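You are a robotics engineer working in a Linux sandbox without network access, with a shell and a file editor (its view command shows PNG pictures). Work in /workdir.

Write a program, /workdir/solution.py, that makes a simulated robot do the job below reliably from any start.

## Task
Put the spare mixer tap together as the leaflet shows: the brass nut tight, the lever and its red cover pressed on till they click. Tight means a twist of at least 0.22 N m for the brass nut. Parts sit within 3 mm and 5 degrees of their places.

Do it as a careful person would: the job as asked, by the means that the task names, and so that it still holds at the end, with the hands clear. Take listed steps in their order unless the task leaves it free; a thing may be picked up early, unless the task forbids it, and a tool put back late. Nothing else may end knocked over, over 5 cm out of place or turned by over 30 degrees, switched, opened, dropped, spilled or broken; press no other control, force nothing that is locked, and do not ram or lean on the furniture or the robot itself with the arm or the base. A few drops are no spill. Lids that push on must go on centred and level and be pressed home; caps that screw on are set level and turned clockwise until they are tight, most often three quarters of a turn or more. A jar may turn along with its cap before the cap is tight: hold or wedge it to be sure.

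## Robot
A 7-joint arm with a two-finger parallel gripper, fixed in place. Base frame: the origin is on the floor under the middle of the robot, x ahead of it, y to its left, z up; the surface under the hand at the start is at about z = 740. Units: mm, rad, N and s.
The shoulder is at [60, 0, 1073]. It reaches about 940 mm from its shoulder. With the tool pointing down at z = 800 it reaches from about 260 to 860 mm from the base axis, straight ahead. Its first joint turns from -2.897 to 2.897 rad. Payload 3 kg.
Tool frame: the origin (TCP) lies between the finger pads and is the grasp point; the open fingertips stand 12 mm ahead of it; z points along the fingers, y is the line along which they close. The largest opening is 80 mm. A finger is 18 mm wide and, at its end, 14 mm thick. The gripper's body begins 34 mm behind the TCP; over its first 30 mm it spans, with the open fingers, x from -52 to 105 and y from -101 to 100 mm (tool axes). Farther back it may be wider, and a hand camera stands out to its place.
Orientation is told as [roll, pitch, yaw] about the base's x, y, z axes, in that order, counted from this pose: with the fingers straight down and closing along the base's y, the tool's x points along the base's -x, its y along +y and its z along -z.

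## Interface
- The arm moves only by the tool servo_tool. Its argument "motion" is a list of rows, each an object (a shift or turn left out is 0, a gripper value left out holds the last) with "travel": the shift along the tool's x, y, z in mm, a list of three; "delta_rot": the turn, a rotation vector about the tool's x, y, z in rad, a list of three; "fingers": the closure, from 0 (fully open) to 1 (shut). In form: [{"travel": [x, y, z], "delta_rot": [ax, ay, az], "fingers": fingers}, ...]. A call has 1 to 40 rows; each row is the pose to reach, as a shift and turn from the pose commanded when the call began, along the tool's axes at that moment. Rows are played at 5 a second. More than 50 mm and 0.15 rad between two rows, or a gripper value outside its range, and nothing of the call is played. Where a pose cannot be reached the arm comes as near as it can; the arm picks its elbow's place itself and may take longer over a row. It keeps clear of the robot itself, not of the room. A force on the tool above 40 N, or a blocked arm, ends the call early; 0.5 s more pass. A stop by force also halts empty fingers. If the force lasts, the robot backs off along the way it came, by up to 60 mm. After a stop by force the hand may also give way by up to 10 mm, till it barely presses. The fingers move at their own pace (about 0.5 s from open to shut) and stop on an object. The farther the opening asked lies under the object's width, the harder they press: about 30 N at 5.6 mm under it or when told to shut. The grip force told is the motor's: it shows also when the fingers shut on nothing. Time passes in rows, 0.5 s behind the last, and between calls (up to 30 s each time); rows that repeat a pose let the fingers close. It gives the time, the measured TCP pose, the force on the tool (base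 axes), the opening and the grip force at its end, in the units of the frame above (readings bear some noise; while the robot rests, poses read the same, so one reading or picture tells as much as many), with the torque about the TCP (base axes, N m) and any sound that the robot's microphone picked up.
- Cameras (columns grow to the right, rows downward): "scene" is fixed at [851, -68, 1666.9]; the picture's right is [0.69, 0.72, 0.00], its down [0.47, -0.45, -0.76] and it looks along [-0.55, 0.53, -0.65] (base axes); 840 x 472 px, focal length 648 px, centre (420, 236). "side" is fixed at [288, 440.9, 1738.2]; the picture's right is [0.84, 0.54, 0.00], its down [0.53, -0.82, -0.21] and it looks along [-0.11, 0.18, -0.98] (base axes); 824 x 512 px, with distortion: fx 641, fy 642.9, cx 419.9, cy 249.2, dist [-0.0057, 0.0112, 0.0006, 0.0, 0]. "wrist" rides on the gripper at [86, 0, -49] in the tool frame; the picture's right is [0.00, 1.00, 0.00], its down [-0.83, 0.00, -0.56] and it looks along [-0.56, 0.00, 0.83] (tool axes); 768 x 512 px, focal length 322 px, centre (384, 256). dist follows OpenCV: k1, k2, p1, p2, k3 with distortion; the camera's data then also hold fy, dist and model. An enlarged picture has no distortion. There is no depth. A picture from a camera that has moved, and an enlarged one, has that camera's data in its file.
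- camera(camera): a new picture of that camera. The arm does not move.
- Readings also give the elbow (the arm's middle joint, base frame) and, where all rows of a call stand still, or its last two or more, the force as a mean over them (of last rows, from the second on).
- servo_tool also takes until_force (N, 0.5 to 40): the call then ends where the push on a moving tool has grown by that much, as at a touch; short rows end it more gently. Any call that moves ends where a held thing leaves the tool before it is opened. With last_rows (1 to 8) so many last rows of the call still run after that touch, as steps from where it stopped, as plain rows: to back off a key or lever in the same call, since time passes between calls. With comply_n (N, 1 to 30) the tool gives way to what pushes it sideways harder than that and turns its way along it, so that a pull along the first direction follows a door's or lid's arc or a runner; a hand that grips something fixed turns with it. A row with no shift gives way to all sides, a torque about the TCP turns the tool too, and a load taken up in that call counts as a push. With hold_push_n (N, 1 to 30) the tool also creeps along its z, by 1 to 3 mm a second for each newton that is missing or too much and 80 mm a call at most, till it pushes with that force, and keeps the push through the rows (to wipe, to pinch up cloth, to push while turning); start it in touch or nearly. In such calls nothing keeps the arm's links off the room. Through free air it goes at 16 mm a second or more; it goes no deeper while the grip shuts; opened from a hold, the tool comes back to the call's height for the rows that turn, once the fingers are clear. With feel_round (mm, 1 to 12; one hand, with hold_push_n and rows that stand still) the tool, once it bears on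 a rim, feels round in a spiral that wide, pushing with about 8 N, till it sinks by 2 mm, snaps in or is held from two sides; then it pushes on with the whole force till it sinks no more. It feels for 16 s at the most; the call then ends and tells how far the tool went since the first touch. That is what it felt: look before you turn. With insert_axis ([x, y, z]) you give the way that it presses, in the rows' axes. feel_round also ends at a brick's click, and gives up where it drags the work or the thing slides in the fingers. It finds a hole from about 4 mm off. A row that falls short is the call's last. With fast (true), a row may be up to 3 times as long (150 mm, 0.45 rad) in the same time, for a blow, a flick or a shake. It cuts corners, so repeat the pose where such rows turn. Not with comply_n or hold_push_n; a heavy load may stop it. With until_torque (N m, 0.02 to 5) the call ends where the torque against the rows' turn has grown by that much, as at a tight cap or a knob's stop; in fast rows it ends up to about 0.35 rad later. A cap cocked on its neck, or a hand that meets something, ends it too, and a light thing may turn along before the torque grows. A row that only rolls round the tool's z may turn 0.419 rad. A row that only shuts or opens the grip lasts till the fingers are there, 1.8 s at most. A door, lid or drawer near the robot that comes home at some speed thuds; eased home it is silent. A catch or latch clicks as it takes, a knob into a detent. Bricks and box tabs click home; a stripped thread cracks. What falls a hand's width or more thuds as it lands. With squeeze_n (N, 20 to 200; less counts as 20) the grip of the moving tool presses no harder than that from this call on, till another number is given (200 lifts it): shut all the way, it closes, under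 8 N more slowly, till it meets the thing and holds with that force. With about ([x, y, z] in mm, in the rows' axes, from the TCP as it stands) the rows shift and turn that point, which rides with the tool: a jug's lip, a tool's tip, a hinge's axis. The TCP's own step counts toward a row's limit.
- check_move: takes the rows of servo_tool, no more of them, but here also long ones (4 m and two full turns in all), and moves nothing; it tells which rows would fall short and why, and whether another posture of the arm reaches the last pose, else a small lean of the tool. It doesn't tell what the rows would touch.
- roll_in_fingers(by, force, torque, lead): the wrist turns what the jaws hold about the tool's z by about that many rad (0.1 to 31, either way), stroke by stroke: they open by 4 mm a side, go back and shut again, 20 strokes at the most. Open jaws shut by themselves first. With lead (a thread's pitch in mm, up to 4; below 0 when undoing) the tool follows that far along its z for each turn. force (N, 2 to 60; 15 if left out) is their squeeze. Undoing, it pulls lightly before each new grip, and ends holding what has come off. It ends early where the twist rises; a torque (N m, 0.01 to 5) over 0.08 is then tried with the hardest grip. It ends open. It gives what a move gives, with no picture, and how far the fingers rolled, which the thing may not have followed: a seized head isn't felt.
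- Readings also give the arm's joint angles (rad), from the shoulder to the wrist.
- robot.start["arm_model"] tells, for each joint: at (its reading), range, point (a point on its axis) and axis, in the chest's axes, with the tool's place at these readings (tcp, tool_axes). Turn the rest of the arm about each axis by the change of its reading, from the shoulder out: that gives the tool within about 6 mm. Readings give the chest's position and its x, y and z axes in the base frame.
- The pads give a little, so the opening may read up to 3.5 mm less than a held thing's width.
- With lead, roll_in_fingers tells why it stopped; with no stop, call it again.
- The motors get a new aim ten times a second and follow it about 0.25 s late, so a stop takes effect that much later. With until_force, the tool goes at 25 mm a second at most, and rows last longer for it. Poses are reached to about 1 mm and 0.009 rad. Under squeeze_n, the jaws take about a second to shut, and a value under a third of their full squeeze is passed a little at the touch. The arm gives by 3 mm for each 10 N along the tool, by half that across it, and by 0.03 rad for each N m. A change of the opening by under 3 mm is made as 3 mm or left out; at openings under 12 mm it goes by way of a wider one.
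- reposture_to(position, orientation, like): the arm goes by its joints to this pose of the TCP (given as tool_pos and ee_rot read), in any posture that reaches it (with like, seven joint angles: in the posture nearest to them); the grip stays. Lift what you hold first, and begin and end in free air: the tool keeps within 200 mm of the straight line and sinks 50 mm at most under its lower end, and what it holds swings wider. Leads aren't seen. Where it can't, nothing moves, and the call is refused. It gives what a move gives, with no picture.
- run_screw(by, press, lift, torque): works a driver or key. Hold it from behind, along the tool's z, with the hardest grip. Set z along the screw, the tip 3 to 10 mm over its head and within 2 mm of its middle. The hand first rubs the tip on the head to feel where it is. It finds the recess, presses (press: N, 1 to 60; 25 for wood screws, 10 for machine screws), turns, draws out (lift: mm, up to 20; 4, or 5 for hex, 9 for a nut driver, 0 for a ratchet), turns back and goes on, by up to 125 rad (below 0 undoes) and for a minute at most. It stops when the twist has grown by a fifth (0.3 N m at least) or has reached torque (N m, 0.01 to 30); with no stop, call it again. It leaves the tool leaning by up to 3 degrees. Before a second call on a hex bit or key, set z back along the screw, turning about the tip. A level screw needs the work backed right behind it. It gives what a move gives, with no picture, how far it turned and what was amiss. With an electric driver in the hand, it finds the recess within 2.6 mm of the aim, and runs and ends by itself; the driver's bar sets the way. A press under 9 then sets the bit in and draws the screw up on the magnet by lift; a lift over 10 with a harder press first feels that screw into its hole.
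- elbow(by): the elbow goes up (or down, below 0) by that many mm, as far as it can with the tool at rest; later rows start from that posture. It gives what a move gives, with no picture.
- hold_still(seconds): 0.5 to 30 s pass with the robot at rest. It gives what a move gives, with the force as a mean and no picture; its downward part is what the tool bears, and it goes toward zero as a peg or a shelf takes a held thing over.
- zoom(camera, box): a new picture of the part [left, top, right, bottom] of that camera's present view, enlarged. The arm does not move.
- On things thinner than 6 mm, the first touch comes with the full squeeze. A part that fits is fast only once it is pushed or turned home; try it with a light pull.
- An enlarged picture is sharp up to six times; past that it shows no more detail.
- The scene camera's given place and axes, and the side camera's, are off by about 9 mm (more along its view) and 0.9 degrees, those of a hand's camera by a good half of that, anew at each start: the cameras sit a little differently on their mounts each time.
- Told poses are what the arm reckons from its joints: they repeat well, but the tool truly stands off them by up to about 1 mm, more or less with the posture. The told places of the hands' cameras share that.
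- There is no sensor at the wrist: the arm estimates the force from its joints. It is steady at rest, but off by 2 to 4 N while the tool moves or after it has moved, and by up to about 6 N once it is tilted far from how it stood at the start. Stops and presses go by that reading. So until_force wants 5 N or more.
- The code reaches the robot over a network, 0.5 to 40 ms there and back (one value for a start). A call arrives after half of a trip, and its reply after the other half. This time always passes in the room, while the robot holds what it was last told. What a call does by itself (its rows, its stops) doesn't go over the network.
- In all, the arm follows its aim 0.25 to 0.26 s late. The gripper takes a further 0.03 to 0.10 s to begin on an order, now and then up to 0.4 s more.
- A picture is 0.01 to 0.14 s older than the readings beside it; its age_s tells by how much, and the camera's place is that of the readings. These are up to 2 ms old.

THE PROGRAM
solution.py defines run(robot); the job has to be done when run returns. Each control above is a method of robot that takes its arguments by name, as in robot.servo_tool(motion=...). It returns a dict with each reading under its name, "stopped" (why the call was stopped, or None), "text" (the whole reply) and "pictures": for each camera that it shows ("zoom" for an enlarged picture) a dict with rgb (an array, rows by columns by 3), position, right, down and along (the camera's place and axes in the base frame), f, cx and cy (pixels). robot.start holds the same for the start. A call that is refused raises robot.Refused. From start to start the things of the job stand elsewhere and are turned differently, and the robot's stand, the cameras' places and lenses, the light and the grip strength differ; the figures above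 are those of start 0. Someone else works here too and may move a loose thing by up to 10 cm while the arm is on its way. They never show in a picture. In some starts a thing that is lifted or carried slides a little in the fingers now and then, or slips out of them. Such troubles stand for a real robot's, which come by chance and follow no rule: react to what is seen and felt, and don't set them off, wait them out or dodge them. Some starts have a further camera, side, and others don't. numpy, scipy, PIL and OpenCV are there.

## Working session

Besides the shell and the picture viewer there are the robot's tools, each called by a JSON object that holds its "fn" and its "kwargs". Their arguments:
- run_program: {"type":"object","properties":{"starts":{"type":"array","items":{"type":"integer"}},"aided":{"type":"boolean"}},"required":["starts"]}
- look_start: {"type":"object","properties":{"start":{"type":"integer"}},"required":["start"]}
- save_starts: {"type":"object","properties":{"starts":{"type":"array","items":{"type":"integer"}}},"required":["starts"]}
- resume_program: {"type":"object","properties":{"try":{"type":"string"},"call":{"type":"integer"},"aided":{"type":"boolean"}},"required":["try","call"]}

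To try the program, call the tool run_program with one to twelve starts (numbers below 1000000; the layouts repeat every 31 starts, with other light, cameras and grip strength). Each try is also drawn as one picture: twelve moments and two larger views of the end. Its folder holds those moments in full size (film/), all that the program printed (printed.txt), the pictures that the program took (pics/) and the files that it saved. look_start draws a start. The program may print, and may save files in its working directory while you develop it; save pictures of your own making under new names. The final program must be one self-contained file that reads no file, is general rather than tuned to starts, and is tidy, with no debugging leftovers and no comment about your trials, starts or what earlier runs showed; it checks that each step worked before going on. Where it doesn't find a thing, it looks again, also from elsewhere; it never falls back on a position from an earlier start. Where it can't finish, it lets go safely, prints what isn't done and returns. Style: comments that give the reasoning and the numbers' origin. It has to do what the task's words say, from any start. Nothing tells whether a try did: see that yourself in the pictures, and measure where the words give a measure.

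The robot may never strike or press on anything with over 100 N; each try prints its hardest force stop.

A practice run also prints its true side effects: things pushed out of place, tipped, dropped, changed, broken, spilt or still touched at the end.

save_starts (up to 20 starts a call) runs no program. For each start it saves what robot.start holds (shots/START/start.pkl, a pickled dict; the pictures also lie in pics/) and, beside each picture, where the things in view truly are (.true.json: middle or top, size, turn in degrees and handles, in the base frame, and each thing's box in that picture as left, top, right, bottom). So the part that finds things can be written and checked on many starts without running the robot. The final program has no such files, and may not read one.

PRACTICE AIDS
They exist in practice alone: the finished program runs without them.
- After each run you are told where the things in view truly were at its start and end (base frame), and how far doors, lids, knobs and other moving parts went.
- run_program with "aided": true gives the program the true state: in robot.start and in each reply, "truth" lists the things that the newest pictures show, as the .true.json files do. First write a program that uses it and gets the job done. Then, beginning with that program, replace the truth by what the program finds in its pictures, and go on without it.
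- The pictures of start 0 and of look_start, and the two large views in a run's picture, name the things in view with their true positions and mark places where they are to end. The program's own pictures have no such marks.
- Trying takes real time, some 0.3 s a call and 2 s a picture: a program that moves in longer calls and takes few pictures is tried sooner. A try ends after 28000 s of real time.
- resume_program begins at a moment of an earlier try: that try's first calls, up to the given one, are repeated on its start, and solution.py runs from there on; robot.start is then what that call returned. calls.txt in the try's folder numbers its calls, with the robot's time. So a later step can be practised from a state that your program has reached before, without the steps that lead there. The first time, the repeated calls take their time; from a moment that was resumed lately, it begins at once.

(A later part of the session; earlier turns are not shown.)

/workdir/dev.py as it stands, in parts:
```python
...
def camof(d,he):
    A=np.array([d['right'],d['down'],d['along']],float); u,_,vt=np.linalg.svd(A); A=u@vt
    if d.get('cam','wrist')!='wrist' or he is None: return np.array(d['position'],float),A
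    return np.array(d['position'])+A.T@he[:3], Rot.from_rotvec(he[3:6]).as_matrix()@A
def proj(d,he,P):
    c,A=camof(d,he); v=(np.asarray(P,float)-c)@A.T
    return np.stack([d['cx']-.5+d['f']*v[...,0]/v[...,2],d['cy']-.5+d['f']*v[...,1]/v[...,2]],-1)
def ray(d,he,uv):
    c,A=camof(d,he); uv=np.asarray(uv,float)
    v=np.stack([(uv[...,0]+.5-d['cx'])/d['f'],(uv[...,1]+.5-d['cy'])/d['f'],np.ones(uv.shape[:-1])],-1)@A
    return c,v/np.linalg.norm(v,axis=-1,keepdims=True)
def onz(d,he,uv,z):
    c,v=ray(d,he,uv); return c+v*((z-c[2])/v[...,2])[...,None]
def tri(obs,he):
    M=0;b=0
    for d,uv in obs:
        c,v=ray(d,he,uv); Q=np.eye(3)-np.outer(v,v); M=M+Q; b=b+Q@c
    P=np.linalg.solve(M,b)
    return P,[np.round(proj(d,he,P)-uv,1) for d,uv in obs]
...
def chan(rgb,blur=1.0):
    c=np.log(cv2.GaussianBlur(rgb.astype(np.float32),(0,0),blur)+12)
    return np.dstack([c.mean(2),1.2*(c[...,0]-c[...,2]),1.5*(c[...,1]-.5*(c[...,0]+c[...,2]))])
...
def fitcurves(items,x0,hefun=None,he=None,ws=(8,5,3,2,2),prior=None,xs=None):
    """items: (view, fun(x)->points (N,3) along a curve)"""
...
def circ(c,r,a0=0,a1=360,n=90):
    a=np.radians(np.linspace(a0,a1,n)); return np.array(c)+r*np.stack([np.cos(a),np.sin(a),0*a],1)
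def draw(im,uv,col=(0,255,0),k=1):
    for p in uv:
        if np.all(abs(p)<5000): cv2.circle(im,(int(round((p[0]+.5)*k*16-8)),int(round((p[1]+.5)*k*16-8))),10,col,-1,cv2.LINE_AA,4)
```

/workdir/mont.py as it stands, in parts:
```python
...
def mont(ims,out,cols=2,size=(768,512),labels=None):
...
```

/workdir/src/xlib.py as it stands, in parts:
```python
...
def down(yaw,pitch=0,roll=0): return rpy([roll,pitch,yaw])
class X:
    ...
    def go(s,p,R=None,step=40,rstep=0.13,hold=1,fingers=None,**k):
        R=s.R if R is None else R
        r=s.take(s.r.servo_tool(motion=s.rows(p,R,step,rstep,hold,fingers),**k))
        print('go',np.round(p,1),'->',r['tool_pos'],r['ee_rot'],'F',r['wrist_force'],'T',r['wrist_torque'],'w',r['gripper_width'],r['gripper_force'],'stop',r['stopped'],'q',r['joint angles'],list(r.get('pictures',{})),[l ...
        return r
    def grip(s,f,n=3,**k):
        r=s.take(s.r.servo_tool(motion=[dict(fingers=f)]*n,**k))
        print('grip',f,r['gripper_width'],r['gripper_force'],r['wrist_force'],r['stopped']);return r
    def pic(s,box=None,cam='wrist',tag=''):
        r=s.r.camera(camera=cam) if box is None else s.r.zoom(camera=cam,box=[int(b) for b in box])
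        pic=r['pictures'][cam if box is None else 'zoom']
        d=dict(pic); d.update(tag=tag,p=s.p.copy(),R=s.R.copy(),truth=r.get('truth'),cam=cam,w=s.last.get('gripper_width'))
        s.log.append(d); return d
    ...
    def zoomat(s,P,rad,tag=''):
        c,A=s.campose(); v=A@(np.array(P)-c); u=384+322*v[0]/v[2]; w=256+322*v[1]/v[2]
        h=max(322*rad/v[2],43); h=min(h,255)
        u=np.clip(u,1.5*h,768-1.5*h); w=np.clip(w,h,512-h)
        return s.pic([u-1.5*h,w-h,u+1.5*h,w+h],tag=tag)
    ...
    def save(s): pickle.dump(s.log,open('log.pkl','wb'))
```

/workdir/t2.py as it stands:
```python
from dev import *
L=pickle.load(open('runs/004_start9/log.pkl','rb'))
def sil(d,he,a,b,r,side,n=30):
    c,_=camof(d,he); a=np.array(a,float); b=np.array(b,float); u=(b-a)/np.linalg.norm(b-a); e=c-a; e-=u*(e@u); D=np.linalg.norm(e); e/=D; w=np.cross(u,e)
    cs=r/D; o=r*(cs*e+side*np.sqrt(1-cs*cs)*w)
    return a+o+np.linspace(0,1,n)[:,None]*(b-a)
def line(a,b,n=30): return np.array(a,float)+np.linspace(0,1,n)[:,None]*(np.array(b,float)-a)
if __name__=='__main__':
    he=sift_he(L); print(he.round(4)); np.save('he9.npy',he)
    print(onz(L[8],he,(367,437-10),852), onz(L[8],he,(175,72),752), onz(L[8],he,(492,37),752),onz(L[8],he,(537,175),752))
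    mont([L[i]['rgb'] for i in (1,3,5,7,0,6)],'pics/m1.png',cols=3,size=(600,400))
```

View /workdir/pics/m1.png

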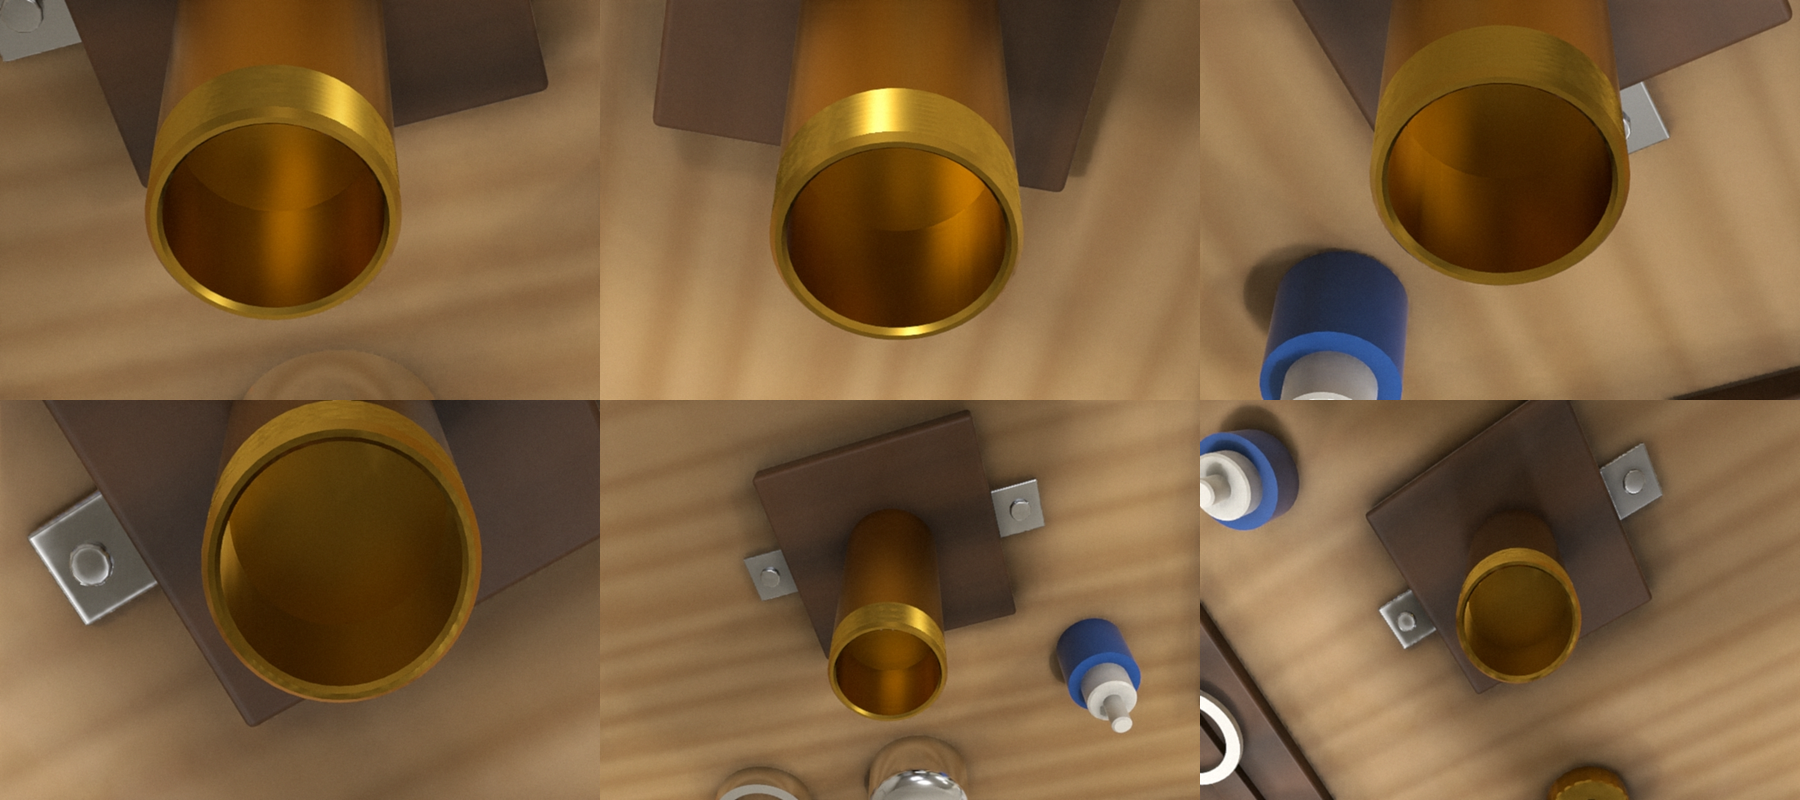

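```bash
cd /workdir; cat > t3.py <<'E'
from t2 import *
k=1.28
pts={'top':[(1,(273*k,214*k)),(3,(296*k,241*k)),(5,(300*k,180*k)),(7,(142*0+341*k,165*k)),(0,(288*k,271*k)),(6,(319*k,222*k)),(9,(353,294))],
 'A':[(0,(170*k,178*k)),(6,(433*k,81*k)),(8,(200,134)),(7,(91*k,165*k))],'B':[(0,(420*k,111*k)),(6,(207*k,222*k)),(8,(550,84))]}
pts['A']=pts['A'][:3]+[]; pts['B'].append((7,(91*k,165*k)))
def res(x):
    return np.concatenate([np.concatenate(tri([(L[i],uv) for i,uv in o],x)[1])*0+np.concatenate([(proj(L[i],x,tri([(L[i],uv) for i,uv in o],x)[0])-uv)*300/L[i]['f'] for i,uv in o]) for o in pts.values()]+[x[:3]/5*.3,x[3:]/.01*.3])
he=least_squares(res,np.zeros(6),x_scale=[1,1,1,.003,.003,.003]).x; print(he.round(4))
T={n:tri([(L[i],uv) for i,uv in o],he) for n,o in pts.items()}; print(T)
d=T['A'][0]-T['B'][0]; yaw=np.arctan2(d[1],d[0])
print(onz(L[8],he,(175,72),752), onz(L[8],he,(492,37),752),onz(L[8],he,(537,175),752),onz(L[8],he,(577,50),742),onz(L[8],he,(584,92),742))
# params: he6, x,y,yaw, ztop, rpost, rin, half, zplate, tabx, taby, ztab, zthread, ztable
x0=np.r_[he,T['top'][0][:2],yaw,852,20,17.6,45,752,68,12,742,838]
def W(x,P): return np.asarray(P,float)@Rot.from_euler('z',x[8]).as_matrix().T+[x[6],x[7],0]
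items=[]
def vis(d,f):
    # drop samples hidden by the post
    c,_=camof(d,he); P=f(x0); keep=np.ones(len(P),bool)
    for t in np.linspace(.02,.6,60):
        Q=P+(c-P)*t; keep&=~((np.hypot(Q[:,0]-x0[6],Q[:,1]-x0[7])<23)&(Q[:,2]<854))
        l=(Q-[x0[6],x0[7],0])@Rot.from_euler('z',x0[8]).as_matrix(); keep&=~((abs(l[:,:2]).max(1)<44)&(Q[:,2]<751))
    return keep
for i in range(10):
    d=L[i]; c,_=camof(d,he); az=np.degrees(np.arctan2(c[1]-x0[7],c[0]-x0[6]))
    if i not in (6,7):
      for s in (-1,1): items.append((d,lambda x,d=d,s=s:sil(d,x[:6],[x[6],x[7],765],[x[6],x[7],832],x[10],s)))
    items.append((d,lambda x,az=az:circ([x[6],x[7],x[9]],x[11],az-60,az+60,40)))
    if i not in (6,7): items.append((d,lambda x,az=az:circ([x[6],x[7],x[17]],x[10],az-60,az+60,40)))
    if i%2==0:
        fs=[]
        for s in (-1,1):
            fs+=[lambda x,s=s:W(x,line([-42,s*x[12],x[13]],[42,s*x[12],x[13]])),lambda x,s=s:W(x,line([s*x[12],-42,x[13]],[s*x[12],42,x[13]])),lambda x,s=s:W(x,line([s*x[14],-10,x[16]],[s*x[14],10,x[16]],12))]
            for s2 in (-1,1): fs.append(lambda x,s=s,s2=s2:W(x,line([s*48,s2*x[15],x[16]],[s*66,s2*x[15],x[16]],12)))
        for j,f in enumerate(fs):
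            kp=vis(d,f)
            if j%5<2:
                m=f(x0).mean(0); 
                if (m-[x0[6],x0[7],752])[:2]@(c-m)[:2]>0: continue
            if kp.sum()>4: items.append((d,lambda x,f=f,kp=kp:f(x)[kp]))
xs=np.ones(len(x0)); xs[[3,4,5,8]]=.003
x,st=fitcurves(items,x0,hefun=lambda x:x[:6],ws=(12,8,5,3,2),xs=xs,prior=lambda x:np.r_[x[:3]/5,x[3:6]/.01])
print(x[:6].round(4),x[6:].round(3)); print(st)
np.save('he9.npy',x[:6])
ims=[]
for i in (0,6,8,9):
    im=L[i]['rgb'].copy()
    for d,f in items:
        if d is L[i]: draw(im,proj(d,x[:6],f(x)))
    ims.append(im)
mont(ims,'pics/m1.png',size=(600,400))
E
python3 t3.py
```

```text
[-1.46950e+00  3.99140e+00  1.30408e+01 -1.30000e-02 -2.10000e-03
 -8.00000e-04]
{'top': (array([231.63371595, 619.68625485, 853.82399787]), [array([0.3, 0.8]), array([-1.3, -5.1]), array([-2.5,  0.5]), array([3.8, 1.3]), array([-0.8,  1.1]), array([0.5, 0.1]), array([1.7, 0.3])]), 'A': (array([295.25079397, 621.60477383, 741.16493147]), [array([-1.9, -0.1]), array([ 0.2, -0.1]), array([ 2.2, -0.2])]), 'B': (array([170.16226861, 620.05618794, 742.55304297]), [array([-2.2, -0.4]), array([-0.8, -0.3]), array([1.7, 0.4]), array([0.3, 0.5])])}
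[280.54002634 568.81579748 752.        ] [182.30451102 576.26483401 752.        ] [181.80087998 662.69693893 752.        ] [159.91913846 603.64968993 742.        ] [160.46081375 628.21375969 742.        ]
[-1.74930e+00  1.40430e+00  1.48199e+01 -6.50000e-03 -2.00000e-03
  2.10000e-03] [2.31943e+02 6.19812e+02 1.20000e-02 8.54199e+02 2.06440e+01 1.85770e+01
 4.93450e+01 7.49314e+02 7.15070e+01 1.19280e+01 7.41419e+02 8.38849e+02]
[(9, 0.08, 0.18), (11, 0.04, 0.4), (30, -0.46, 0.46), (31, -0.05, 0.16), (16, -0.28, 0.28), (11, -0.0, 0.13), (7, 0.07, 0.07), (10, -0.1, 0.12), (6, -0.54, 0.54), (17, 0.68, 0.68), (8, 0.12, 0.13), (8, -0.28, 0.28), (9, 0.03, 0.11), (14, 0.05, 0.21), (11, 0.64, 0.64), (28, 0.03, 0.19), (18, -0.54, 0.54), (12, -0.0, 0.5), (5, -0.76, 0.76), (23, 0.38, 0.53), (25, 0.34, 0.34), (25, -0.2, 0.2), None, (2, 1.4, 1.4), (5, 1.75, 1.75), (10, 0.21, 0.61), (7, -0.11, 0.3), (10, -0.48, 0.48), (9, -0.34, 0.46), (21, 0.71, 1.04), (27, 0.41, 0.46), (17, 0.67, 0.67), (6, -0.13, 0.16), (31, -0.02, 0.17), (25, 0.14, 0.2), (3, 1.23, 1.23), (8, -0.36, 0.4), (21, -0.11, 0.12), None, (4, 0.16, 0.16), (7, 0.28, 0.28), (10, -0.0, 0.07), (14, -0.01, 0.08), (22, 0.53, 0.7), (31, -0.14, 0.42), (24, -0.24, 0.52), (6, -1.14, 1.14), (9, 0.78, 0.78), (9, -0.01, 0.08), (1, 1.23, 1.23), (1, 1.28, 1.28), (26, -0.0, 0.13), (9, -0.02, 0.03), None, (7, -0.56, 0.58), (8, -0.16, 0.29), None, (6, 0.96, 0.96), (30, -0.39, 0.39), (29, 0.03, 0.13), None, (4, 0.61, 0.61), None, (6, 0.11, 0.11), None, None, (4, 0.49, 0.49), (5, 0.05, 0.05), None, (1, 0.16, 0.16), (31, 0.14, 0.24), (30, -0.02, 0.19)]
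```

View /workdir/pics/m1.png

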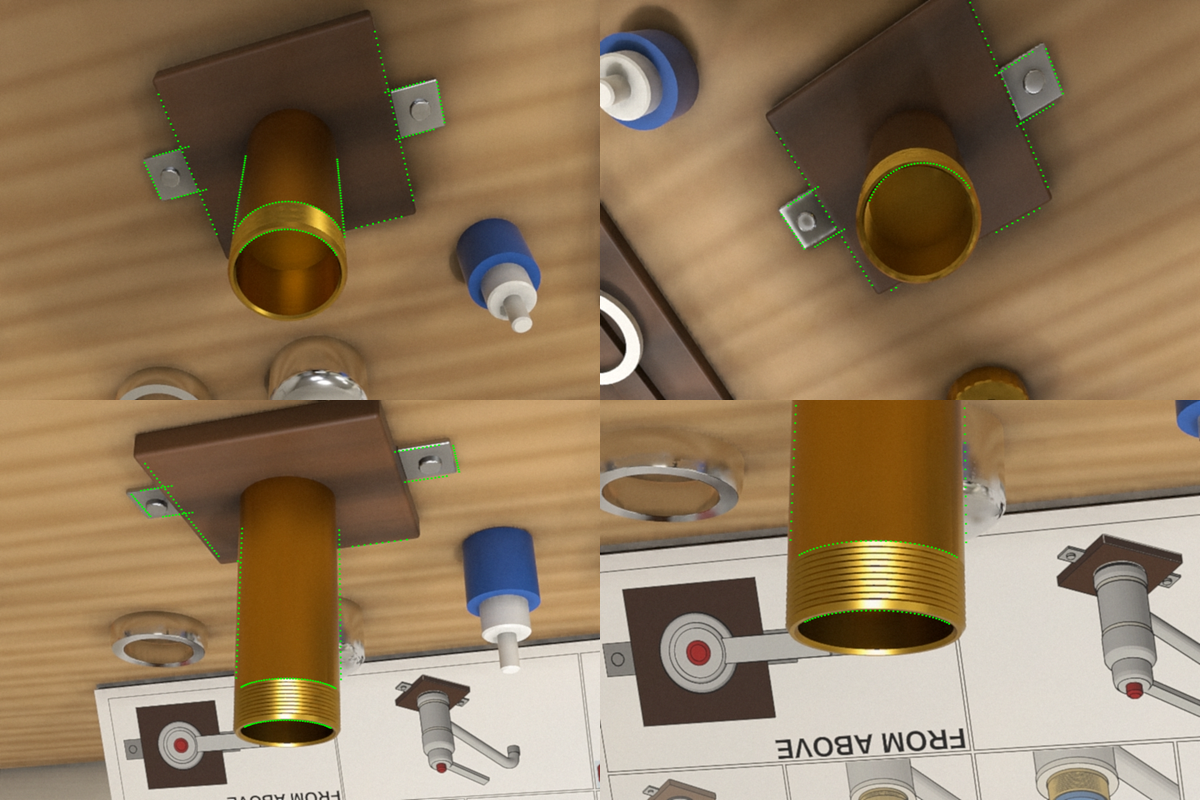

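```bash
cd /workdir; sed -i 's/852,20,17.6,45,752,68,12,742,838\]/854,20.6,18.5,50,750,71.5,12,741.5,838.8,45]/; s/line(\[-42,s\*x\[12\],x\[13\]\],\[42,s\*x\[12\],x\[13\]\])/line([-46,s*x[18],x[13]],[46,s*x[18],x[13]])/; s/s\*48,s2/s*54,s2/; s/s\*66,s2/s*70,s2/; s/print(st)//' t3.py; python3 t3.py | tail -5
cat > t4.py <<'E'
from t2 import *
np.set_printoptions(suppress=True,precision=2,linewidth=200)
he=np.load('he9.npy')
# spout, upright on its pegs. x: hub x,y,yaw, ztop, ro, ri, arm r, arm z at 30, arm z at 140, nozzle dist, r collar, z collar top
Sv=[10,11,12,13,14,15]
print(tri([(L[12],(158,762-512)),(L[15],(620-0,1309-1024))],he), tri([(L[12],(673,790-512)),(L[15],(103,1283-1024))],he))
hub=tri([(L[12],(158,762-512)),(L[15],(620-0,1309-1024))],he)[0]
x0=np.r_[hub[:2],np.radians(-97),hub[2],27.5,21.5,10,785,825,162,12,805]
def W(x,P): return np.asarray(P,float)@Rot.from_euler('z',x[2]).as_matrix().T+[x[0],x[1],0]
items=[]
for i in Sv:
    d=L[i]
    items+=[(d,lambda x:circ([x[0],x[1],x[3]],x[4])),(d,lambda x:circ([x[0],x[1],x[3]],x[5]))]
    for s in (-1,1):
        items.append((d,lambda x,d=d,s=s:sil(d,he,W(x,[-35,0,x[7]]),W(x,[-135,0,x[8]]),x[6],s,50)))
        if i in (11,12,14,15): items.append((d,lambda x,d=d,s=s:sil(d,he,W(x,[-x[9],0,794]),W(x,[-x[9],0,803]),x[10],s,10)))
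xs=np.ones(len(x0)); xs[2]=.005
x,st=fitcurves(items,x0,he=he,ws=(16,12,8,5,3,2),xs=xs); print(x,np.degrees(x[2]))
# back-project outline of the bend on the symmetry plane
def plane(d,uv):
    c,v=ray(d,he,np.array(uv,float)); n=W(x,[0,1,0])-W(x,[0,0,0]); t=((W(x,[0,0,0])-c)@n)/(v@n); P=c+v*t[:,None]
    return ((P-[x[0],x[1],0])@Rot.from_euler('z',x[2]).as_matrix())[:,[0,2]]
ims=[]
for i in (12,15):
    im=cv2.resize(L[i]['rgb'],None,fx=2,fy=2,interpolation=cv2.INTER_CUBIC)
    for d,f in items:
        if d is L[i]: draw(im,proj(d,he,f(x)),k=2)
    for z in (792,806): draw(im,proj(L[i],he,circ(W(x,[-x[9],0,z]),x[10])),(255,0,0),k=2)
    draw(im,proj(L[i],he,circ(W(x,[0,0,752]),x[4])),(255,0,0),k=2)
    draw(im,proj(L[i],he,np.array([W(x,[a,0,z]) for a in range(-180,-130,10) for z in range(800,850,10)])),(0,255,255),k=2)
    ims.append(im)
mont(ims,'pics/m1.png',cols=1,size=(1344,896))
E
python3 t4.py
```

```text
[280.54002634 568.81579748 752.        ] [182.30451102 576.26483401 752.        ] [181.80087998 662.69693893 752.        ] [159.91913846 603.64968993 742.        ] [160.46081375 628.21375969 742.        ]
[-1.87710e+00  1.05600e+00  1.72604e+01 -6.40000e-03 -2.70000e-03
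  5.00000e-04] [2.31833e+02 6.19798e+02 1.20000e-02 8.53481e+02 2.04180e+01 1.83510e+01
 4.89870e+01 7.49610e+02 7.10340e+01 1.20860e+01 7.41283e+02 8.38242e+02
 4.86880e+01]
(array([-60.66, 552.08, 801.55]), [array([-5.,  1.]), array([-4.9, -1. ])]) (array([-45.25, 715.17, 797.54]), [array([-3.3, -1.1]), array([-3.2,  1.3])])
[-62.   554.37  -1.69 805.09  27.51  20.98   7.45 782.92 824.06 161.31   9.47 805.  ] -96.98341992448881
```

View /workdir/pics/m1.png

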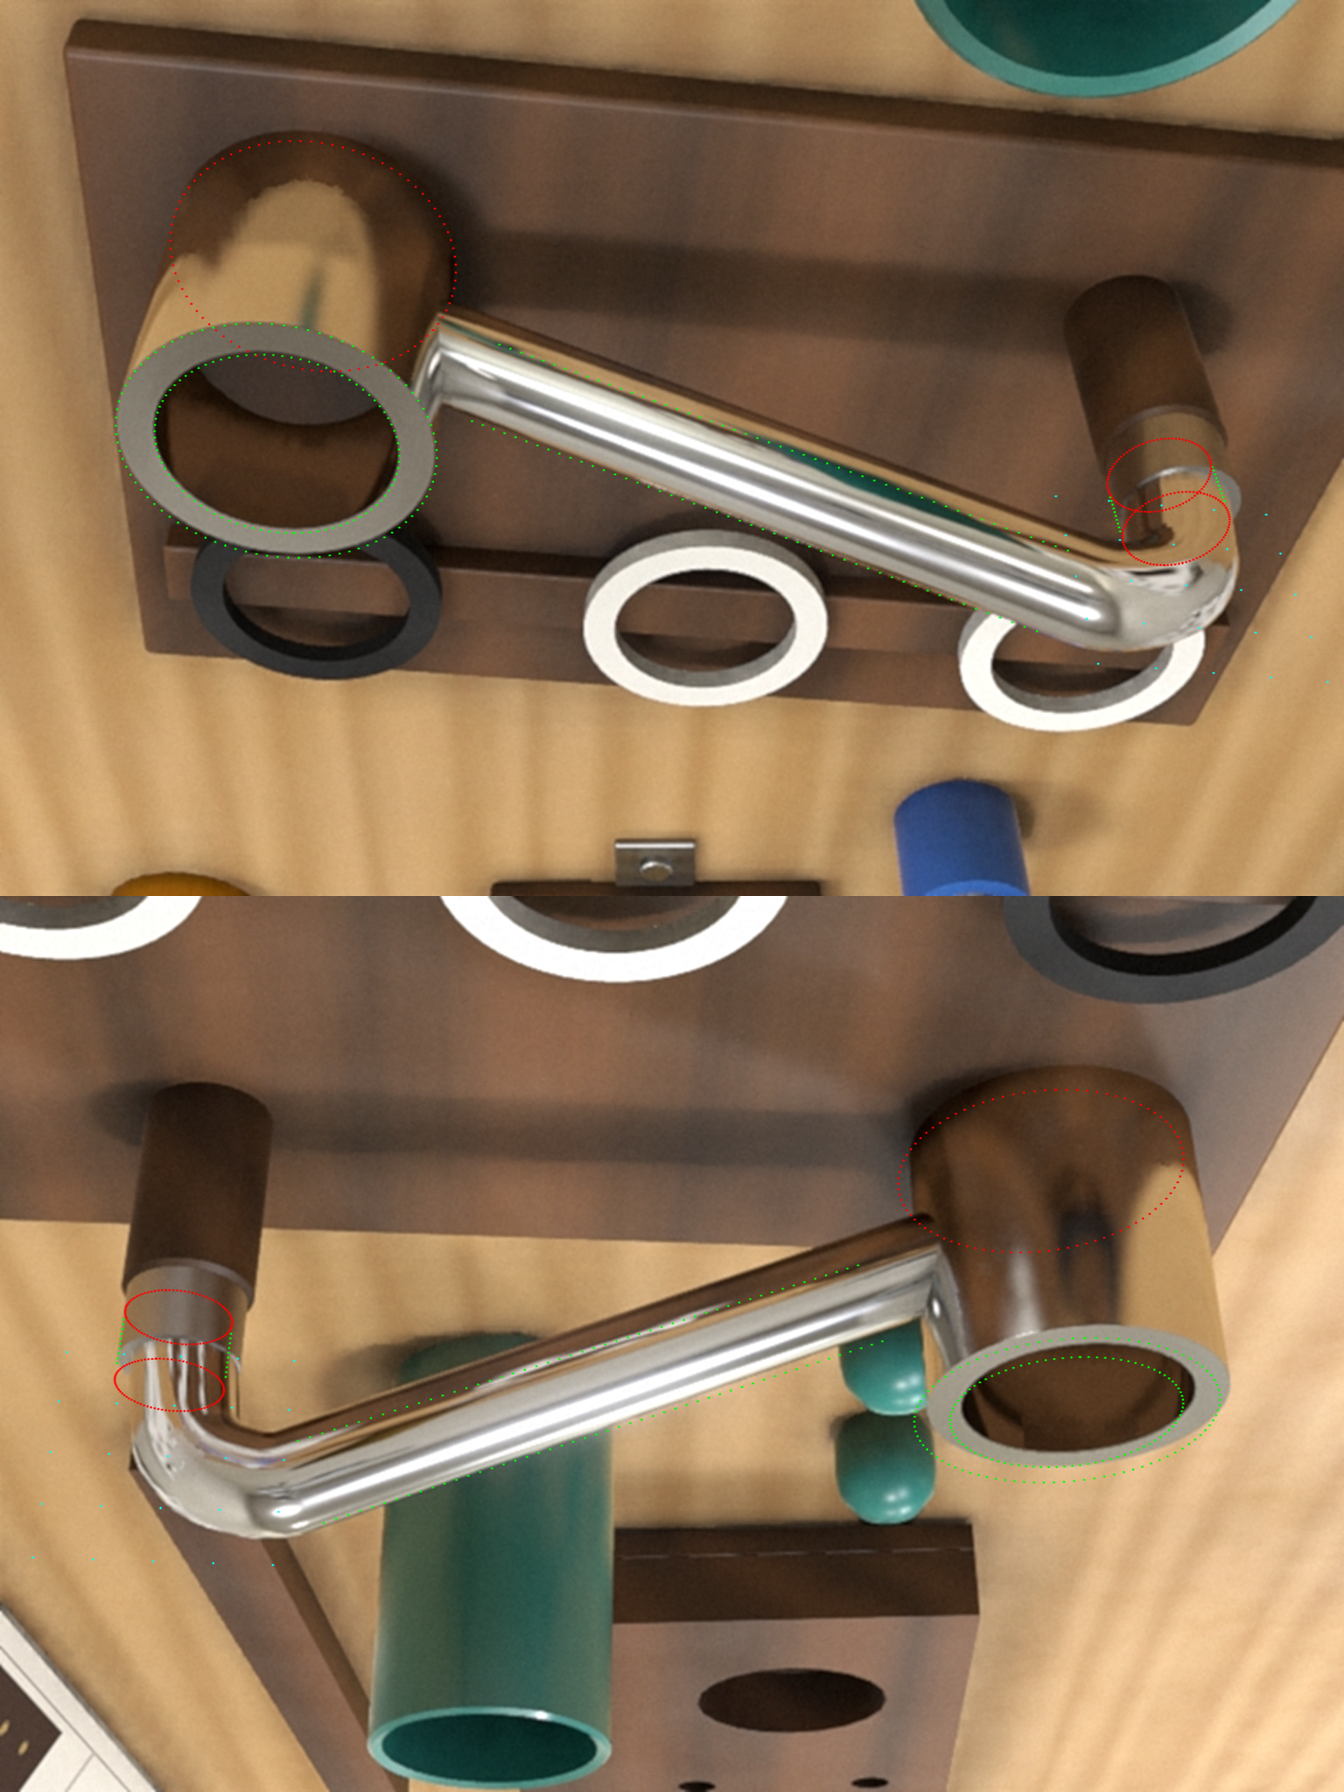

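```bash
cd /workdir; cat > t5.py <<'E'
from t2 import *
np.set_printoptions(suppress=True,precision=4,linewidth=200)
ims=[]
for s in (0,9,1,2,3,4):
    im=pickle.load(open(f'shots/{s}/start.pkl','rb'))['pictures']['wrist']['rgb'][330:500,130:640]; ims.append(im)
mont(ims,'pics/m1.png',cols=2,size=(765,255))
for i in (0,8,12,15):
    d=L[i]; print(i,d['p'],d['R'].T@(d['position']-d['p']),(np.array([d['right'],d['down'],d['along']])@d['R']).ravel(),d['f'],d['cx'],d['cy'],d['age_s'])
E
python3 t5.py; grep '^go' runs/004_start9/printed.txt | sed -n 18,21p
```

```text
0 [ 209.   564.8 1014.4] [ 85.1656  -0.7392 -48.9463] [ 0.0009  1.      0.0019 -0.8268  0.0018 -0.5625 -0.5625 -0.001   0.8267] 895.8 388.2 345.0 0.05
8 [159.  381.2 959. ] [ 85.2447  -0.6584 -48.3844] [ 0.0013  1.      0.0001 -0.827   0.0012 -0.5623 -0.5622  0.0006  0.827 ] 1144.7 380.4 259.6 0.024
12 [-187.5  614.3 1010. ] [ 85.425    0.4738 -48.5679] [ 0.001   1.     -0.0006 -0.8264  0.0004 -0.563  -0.563   0.0011  0.8264] 999.0 354.5 313.4 0.054
15 [193.7 613.3 989.4] [ 86.7007  -0.6344 -49.2109] [ 0.0003  1.     -0.0001 -0.8271  0.0001 -0.5622 -0.5622  0.0003  0.8271] 1200.2 384.0 257.9 0.033
go [   3.3  621.6 1011.6] -> [2.7, 621.4, 1011.5] [0.002, -0.005, 3.094] F [-0.4, 1.8, -2.2] T [-0.33, -0.26, 0.36] w 80.1 0.0 stop None q [1.344, 0.298, 0.346, 1.852, -0.11, 1.012, -1.36] [] []
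go [   2.7  621.4 1041.5] -> [2.3, 621.0, 1041.6] [-0.004, 0.002, 3.103] F [-1.9, 0.9, -0.4] T [-0.18, -0.39, 0.21] w 80.1 0.0 stop None q [1.339, 0.265, 0.356, 1.817, -0.106, 1.073, -1.37] [] []
go [193.6 613.7 990. ] -> [193.7, 613.3, 989.4] [0.0, -0.45, 3.096] F [-0.5, 3.1, -2.8] T [-0.21, 0.21, 0.45] w 80.1 0.1 stop None q [0.991, 0.405, 0.286, 1.761, 0.356, 1.14, -2.007] [] []
go [ 150  480 1050] -> [150.1, 480.0, 1050.9] [0.001, 0.004, 1.571] F [1.1, 1.1, -2.3] T [-0.15, 0.17, -0.06] w 80.1 0.1 stop None q [1.068, -0.159, 0.309, 2.297, 0.059, 1.0, -0.23] [] []
```

View /workdir/pics/m1.png

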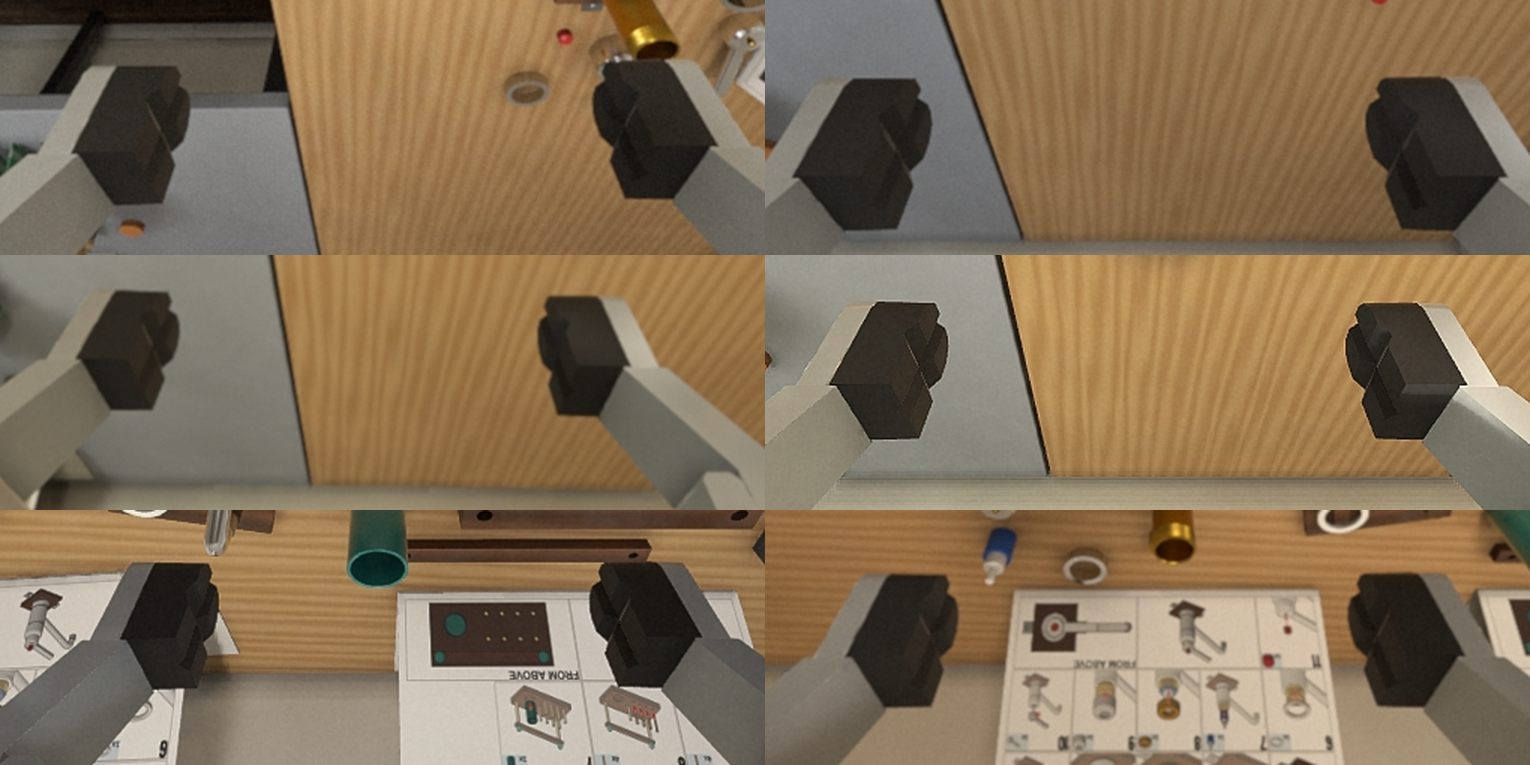

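```bash
cd /workdir; cat > t6.py <<'E'
exec(open('t3.py').read().split("xs=np.ones")[0].replace('print(','(lambda *a:0)('))
np.set_printoptions(suppress=True,precision=3,linewidth=200)
# per view: fit the rings and the hub rim alone, under a few hand-eye guesses
from itertools import product
def single(d,c,ro,ri,he):
    best=None
    ch=d.setdefault('ch',chan(d['rgb']))
    for dx,dy in product(np.arange(-12,12.1,1.5),repeat=2):
        sc=0
        for r in (ro,ri):
            uv=proj(d,he,circ([c[0]+dx,c[1]+dy,c[2]],r,n=40)); t=np.gradient(uv,axis=0); n=t[:,::-1]*[1,-1]; n/=np.linalg.norm(n,axis=1)[:,None]
            f=lambda q:cv2.remap(ch,q[None,:,0].astype('f'),q[None,:,1].astype('f'),1)
            sc+=np.minimum(np.linalg.norm(f(uv+2.5*n)-f(uv-2.5*n),axis=2),.4).sum()
        if best is None or sc>best[0]: best=(sc,dx,dy)
    x,st=fitcurves([(d,lambda x:circ(x[:3],x[3])),(d,lambda x:circ(x[:3],x[4]))],[c[0]+best[1],c[1]+best[2],c[2],ro,ri],he=he,ws=(6,4,3,2),prior=lambda x:np.array([100*(x[2]-c[2])]))
    return x,st
obs={'hub':[],'r1':[],'r2':[]}
for nm,c,ro,ri,vs in (('hub',[-62,554,802],27.5,21.3,(10,11,12,14,15)),('r1',[37,629,765],28,21.3,(10,11,12,13,14)),('r2',[48,719,765],28,21.3,(10,11,12,13))):
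    for i in vs:
        x,st=single(L[i],c,ro,ri,he); print(nm,i,x,st)
        if st[0] and st[0][0]>55: obs[nm].append((i,proj(L[i],he,x[:3]),x[3]/np.linalg.norm(x[:3]-camof(L[i],he)[0])))
for n in pts: obs[n]=[(i,np.array(uv),None) for i,uv in pts[n]]
names=list(obs)
def res(x,show=False):
    o=[]
    for k,n in enumerate(names):
        P=x[6+3*k:9+3*k]
        for i,uv,a in obs[n]:
            D=np.linalg.norm(P-camof(L[i],x)[0]); e=(proj(L[i],x,P)-uv)*D/L[i]['f']; o+=list(e)
            if show: print(n,i,e,a*D if a else '')
        if n in('r1','r2'): o.append(P[2]-765)
    return np.r_[o,x[:3]/5*.4,x[3:6]/.01*.4]
x0=np.r_[he,np.concatenate([tri([(L[i],uv) for i,uv,a in obs[n]],he)[0] for n in names])]
x=least_squares(res,x0,x_scale=np.r_[1,1,1,.003,.003,.003,np.ones(3*len(names))]).x; print(x[:6]); print(names,x[6:].reshape(-1,3)); res(x,True)
np.save('he9.npy',x[:6])
E
python3 t6.py
```

```text
hub 10 [-62.726 554.905 802.     28.381  21.621] [(45, -0.01, 0.11), (49, -0.02, 0.11)]
hub 11 [-59.567 553.236 802.     28.176  21.413] [(60, -0.01, 0.12), (77, 0.01, 0.09)]
hub 12 [-59.38  552.872 802.     28.021  21.204] [(64, -0.03, 0.38), (73, 0.01, 0.13)]
hub 14 [-64.517 551.358 802.     27.908  21.274] [(58, -0.0, 0.17), (69, 0.02, 0.13)]
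hub 15 [-63.307 550.792 802.     27.276  20.832] [(51, -0.13, 0.42), (54, -0.14, 0.48)]
r1 10 [ 36.849 632.134 765.     28.37   20.891] [(66, -0.05, 0.14), (73, -0.0, 0.12)]
r1 11 [ 35.57  633.19  765.     28.27   20.647] [(62, -0.04, 0.28), (70, -0.04, 0.3)]
r1 12 [ 32.428 633.636 765.     28.077  20.504] [(75, -0.09, 0.38), (53, -0.02, 0.18)]
r1 13 [ 38.567 632.185 765.     28.782  20.712] [(60, 0.06, 0.28), (42, -0.02, 0.12)]
r1 14 [ 38.557 632.218 765.     28.693  21.3  ] [(18, 0.01, 0.05), None]
r2 10 [ 46.502 720.679 765.     28.342  20.703] [(67, -0.04, 0.1), (79, -0.03, 0.14)]
r2 11 [ 45.829 722.285 765.     28.452  20.651] [(50, 0.01, 0.12), (60, -0.03, 0.21)]
r2 12 [ 42.263 722.432 765.     28.336  20.724] [(54, -0.02, 0.14), (52, -0.05, 0.15)]
r2 13 [ 48.835 721.59  765.     28.486  20.794] [(67, -0.02, 0.13), (73, 0.02, 0.14)]
[-1.14   1.733 12.126 -0.002  0.001 -0.009]
['hub', 'r1', 'r2', 'top', 'A', 'B'] [[-62.764 553.371 807.25 ]
 [ 37.565 632.544 764.653]
 [ 48.622 721.808 765.031]
 [232.08  619.609 854.746]
 [294.92  620.482 743.957]
 [170.72  619.972 745.48 ]]
hub 11 [-0.245 -0.639] 27.611273836890227
hub 12 [-0.075  0.605] 27.551981946739016
hub 14 [-0.51  -0.182] 27.42536924922237
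r1 10 [-0.093 -0.028] 28.484197762423758
r1 11 [-0.13  -0.376] 28.461018141883784
r1 12 [-0.26  0.87] 28.426136540578828
r1 13 [0.398 0.308] 28.77475279207468
r2 10 [-0.492 -0.004] 28.518709575125026
r2 13 [ 0.487 -0.038] 28.52672408085417
top 1 [-0.005  0.386] 
top 3 [ 0.113 -0.13 ] 
top 5 [-0.088 -0.058] 
top 7 [0.623 0.334] 
top 0 [-0.265  0.586] 
top 6 [0.3   0.192] 
top 9 [ 0.995 -0.636] 
A 0 [-0.871 -0.624] 
A 6 [ 0.086 -0.303] 
A 8 [1.072 0.27 ] 
B 0 [-0.952 -0.691] 
B 6 [-0.481 -0.216] 
B 8 [0.441 0.427] 
B 7 [-0.1    0.008] 
```

```bash
cd /workdir; cat > src/e3.py <<'E'
def run(robot):
    x=X(robot); t0=time.time()
    x.go([400,450,900],down(1.0))
    x.pic([130,330,400,510],tag='fL80'); x.pic([368,330,638,510],tag='fR80')
    for w in (50,25):
        x.grip(1-w/80); x.pic([234,312,534,512],tag='f%d'%w)
    x.grip(1)
    x.go([400,450,765]); x.go([400,450,745],step=1.5,until_force=6); print(x.last['text'])
    x.go([400,450,900],fingers=0)
    print(time.time()-t0)
    for nm,Q,z,yaw,sq in (('nut',[200,472],757,1.3,None),('cart',[147,704],768,1.45,None),('seal',[26,540],766,1.45,None),('dome',[258,765],762,1.3,None),('plinth',[355,762],755,1.2,None)):
        Q=np.array(Q)+[0,2]
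        x.go([x.p[0],x.p[1],930]); x.go([Q[0],Q[1],930],down(yaw)); x.go([Q[0],Q[1],z+55],hold=2)
        x.zoomat([Q[0],Q[1],z],42,nm+' hover')
        x.go([Q[0],Q[1],z],step=20,hold=2); p=x.p.copy()
        x.grip(1,n=6,squeeze_n=30)
        x.go(p+[0,0,60],step=20,hold=2)
        x.pic([234,312-40*(nm=='cart'),534,512-40*(nm=='cart')],tag=nm+' held')
        x.go(p+[0,0,.5],step=15); x.grip(0); x.go(p+[0,0,70])
    x.go([x.p[0],x.p[1],930]); x.go([231.3,619,930],down(1.3),hold=2); x.go([231.3,619,885],hold=2); x.pic([234,250,534,450],tag='post')
    x.grip(1); x.go([231.3,600,880]); x.go([231.3,600,855],step=1.5,until_force=6); x.go([231.3,600,930])
    print(time.time()-t0)
    x.save()
E
cat src/xlib.py src/e3.py > solution.py
```

```text
(no output)
```

{"fn": "run_program", "kwargs": {"starts": [9], "aided": true}}

```text
start 9: the program ran to its end; ended at 93 s after 74 calls; force stops 0; side effects: none; picture: runs/005_start9/film.png
truly, at the start (base frame, mm): base seal middle [26.0, 540.0, 762.0], turned -7.0 degrees; plinth ring middle [355.0, 762.0, 747.0], turned 138.0 degrees; slip ring middle [37.0, 629.0, 762.0], turned -7.0 degrees; swivel spout middle [-54.0, 624.0, 797.0], turned -97.0 degrees; slip ring middle [48.0, 719.0, 762.0], turned -7.0 degrees; tap cartridge middle [147.0, 704.0, 774.0], turned -174.0 degrees; dome cover middle [258.0, 765.0, 758.0], turned -64.0 degrees; brass nut middle [200.0, 472.0, 748.0], turned -168.0 degrees; spare tap lever middle [459.0, 633.0, 758.0], turned 97.0 degrees; screw cover middle [540.0, 727.0, 746.0], turned -26.0 degrees; tap parts board middle [-8.0, 635.0, 766.0], turned -7.0 degrees
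truly, at the end (base frame, mm): base seal middle [26.0, 540.0, 762.0], turned -7.0 degrees; plinth ring middle [355.0, 762.0, 747.0], turned 138.0 degrees; slip ring middle [36.0, 629.0, 762.0], turned -7.0 degrees; swivel spout middle [-56.0, 624.0, 797.0], turned -97.0 degrees; slip ring middle [48.0, 719.0, 762.0], turned -7.0 degrees; tap cartridge middle [147.0, 704.0, 774.0], turned -174.0 degrees; dome cover middle [257.0, 765.0, 758.0], turned -65.0 degrees; brass nut middle [198.0, 472.0, 748.0], turned -168.0 degrees; spare tap lever middle [459.0, 633.0, 758.0], turned 97.0 degrees; screw cover middle [540.0, 727.0, 746.0], turned -26.0 degrees; tap parts board middle [-8.0, 635.0, 766.0], turned -7.0 degrees; tap leaflet middle [230.0, 937.0, 873.0], turned 0.0 degrees; rail knob middle [-145.0, 578.0, 752.0], turned 0.0 degrees; cutlery pot middle [-175.0, 673.0, 787.0], turned 0.0 degrees
248] F [-0.6, 1.1, -0.6] T [-0.22, -0.16, 0.33] w 79.9 0.0 stop None q [1.229, 1.272, 0.108, 0.386, -0.101, 1.482, 0.019] [] []
go [355 764 810] -> [328.1, 761.7, 879.1] [0.003, -0.003, 1.25] F [0.0, 2.0, -0.6] T [-0.19, -0.2, 0.2] w 79.9 0.0 stop None q [1.21, 1.326, 0.093, 0.415, -0.087, 1.4, -0.003] [] []
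go [355 764 755] -> [335.7, 759.9, 844.8] [-0.004, -0.009, 1.25] F [0.0, 2.1, -1.7] T [-0.21, -0.14, 0.12] w 79.9 0.1 stop None q [1.213, 1.307, 0.035, 0.538, -0.038, 1.288, -0.017] [] []
grip 1 0.0 20.4 [0.1, 2.0, -1.9] None
go [335.7 759.9 904.8] -> [335.1, 760.0, 904.3] [-0.004, -0.01, 1.25] F [-0.6, 1.1, -2.7] T [-0.01, -0.12, 0.18] w 0.0 20.3 stop None q [1.213, 1.236, 0.038, 0.518, -0.04, 1.379, -0.017] [] []
go [335.7 759.9 845.3] -> [335.8, 759.5, 845.4] [-0.004, -0.009, 1.25] F [-0.3, 1.2, -0.8] T [-0.16, -0.13, 0.18] w 0.0 20.4 stop None q [1.21, 1.29, 0.04, 0.567, -0.044, 1.274, -0.016] [] []
grip 0 79.9 0.0 [-0.3, 1.3, -0.7] None
go [335.7 759.9 914.8] -> [336.0, 759.1, 915.0] [-0.004, -0.01, 1.25] F [0.3, 2.3, -2.9] T [-0.32, -0.19, 0.2] w 79.9 0.0 stop None q [1.218, 1.225, 0.014, 0.508, -0.016, 1.398, -0.023] [] []
go [336.  759.1 930. ] -> [335.3, 758.1, 929.5] [-0.004, -0.009, 1.25] F [-1.7, 1.4, -2.9] T [-0.08, -0.4, 0.17] w 79.9 0.0 stop None q [1.22, 1.216, 0.014, 0.489, -0.016, 1.426, -0.023] [] []
go [231.3 619.  930. ] -> [231.8, 621.4, 930.8] [0.007, -0.002, 1.292] F [-0.7, 1.8, -1.6] T [-0.03, -0.16, 0.26] w 79.9 0.0 stop None q [1.246, 0.445, 0.058, 1.829, -0.024, 0.867, 0.023] [] []
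go [231.3 619.  885. ] -> [231.0, 618.7, 884.9] [0.007, 0.0, 1.292] F [-0.3, 2.4, -1.1] T [-0.23, -0.01, 0.23] w 79.9 0.1 stop None q [1.272, 0.51, 0.03, 1.857, -0.01, 0.775, 0.014] [] []
grip 1 0.0 23.0 [-0.3, 2.4, -1.2] None
go [231.3 600.  880. ] -> [232.3, 600.4, 879.8] [0.007, -0.002, 1.292] F [0.2, 2.9, -0.3] T [-0.36, 0.11, 0.07] w 0.0 22.3 stop None q [1.262, 0.475, 0.03, 1.932, -0.01, 0.733, 0.003] [] []
go [231.3 600.  855. ] -> [231.4, 599.8, 866.8] [0.007, 0.0, 1.292] F [-0.8, 1.3, -0.8] T [-0.27, -0.1, 0.1] w 0.0 22.5 stop stopped in row 12: the force on the tool changed by as much as was asked; the commanded pose now lies on the row's line, as far along as the tool got q [1.26, 0.497, 0.031, 1.936, -0.014, 0.709, 0.007] [] []
go [231.3 600.  930. ] -> [230.9, 599.6, 930.1] [0.007, -0.002, 1.292] F [-0.2, 1.0, -1.6] T [-0.32, -0.06, 0.22] w 0.0 23.0 stop None q [1.25, 0.387, 0.044, 1.922, -0.014, 0.831, 0.009] [] []
142.1662254333496
```

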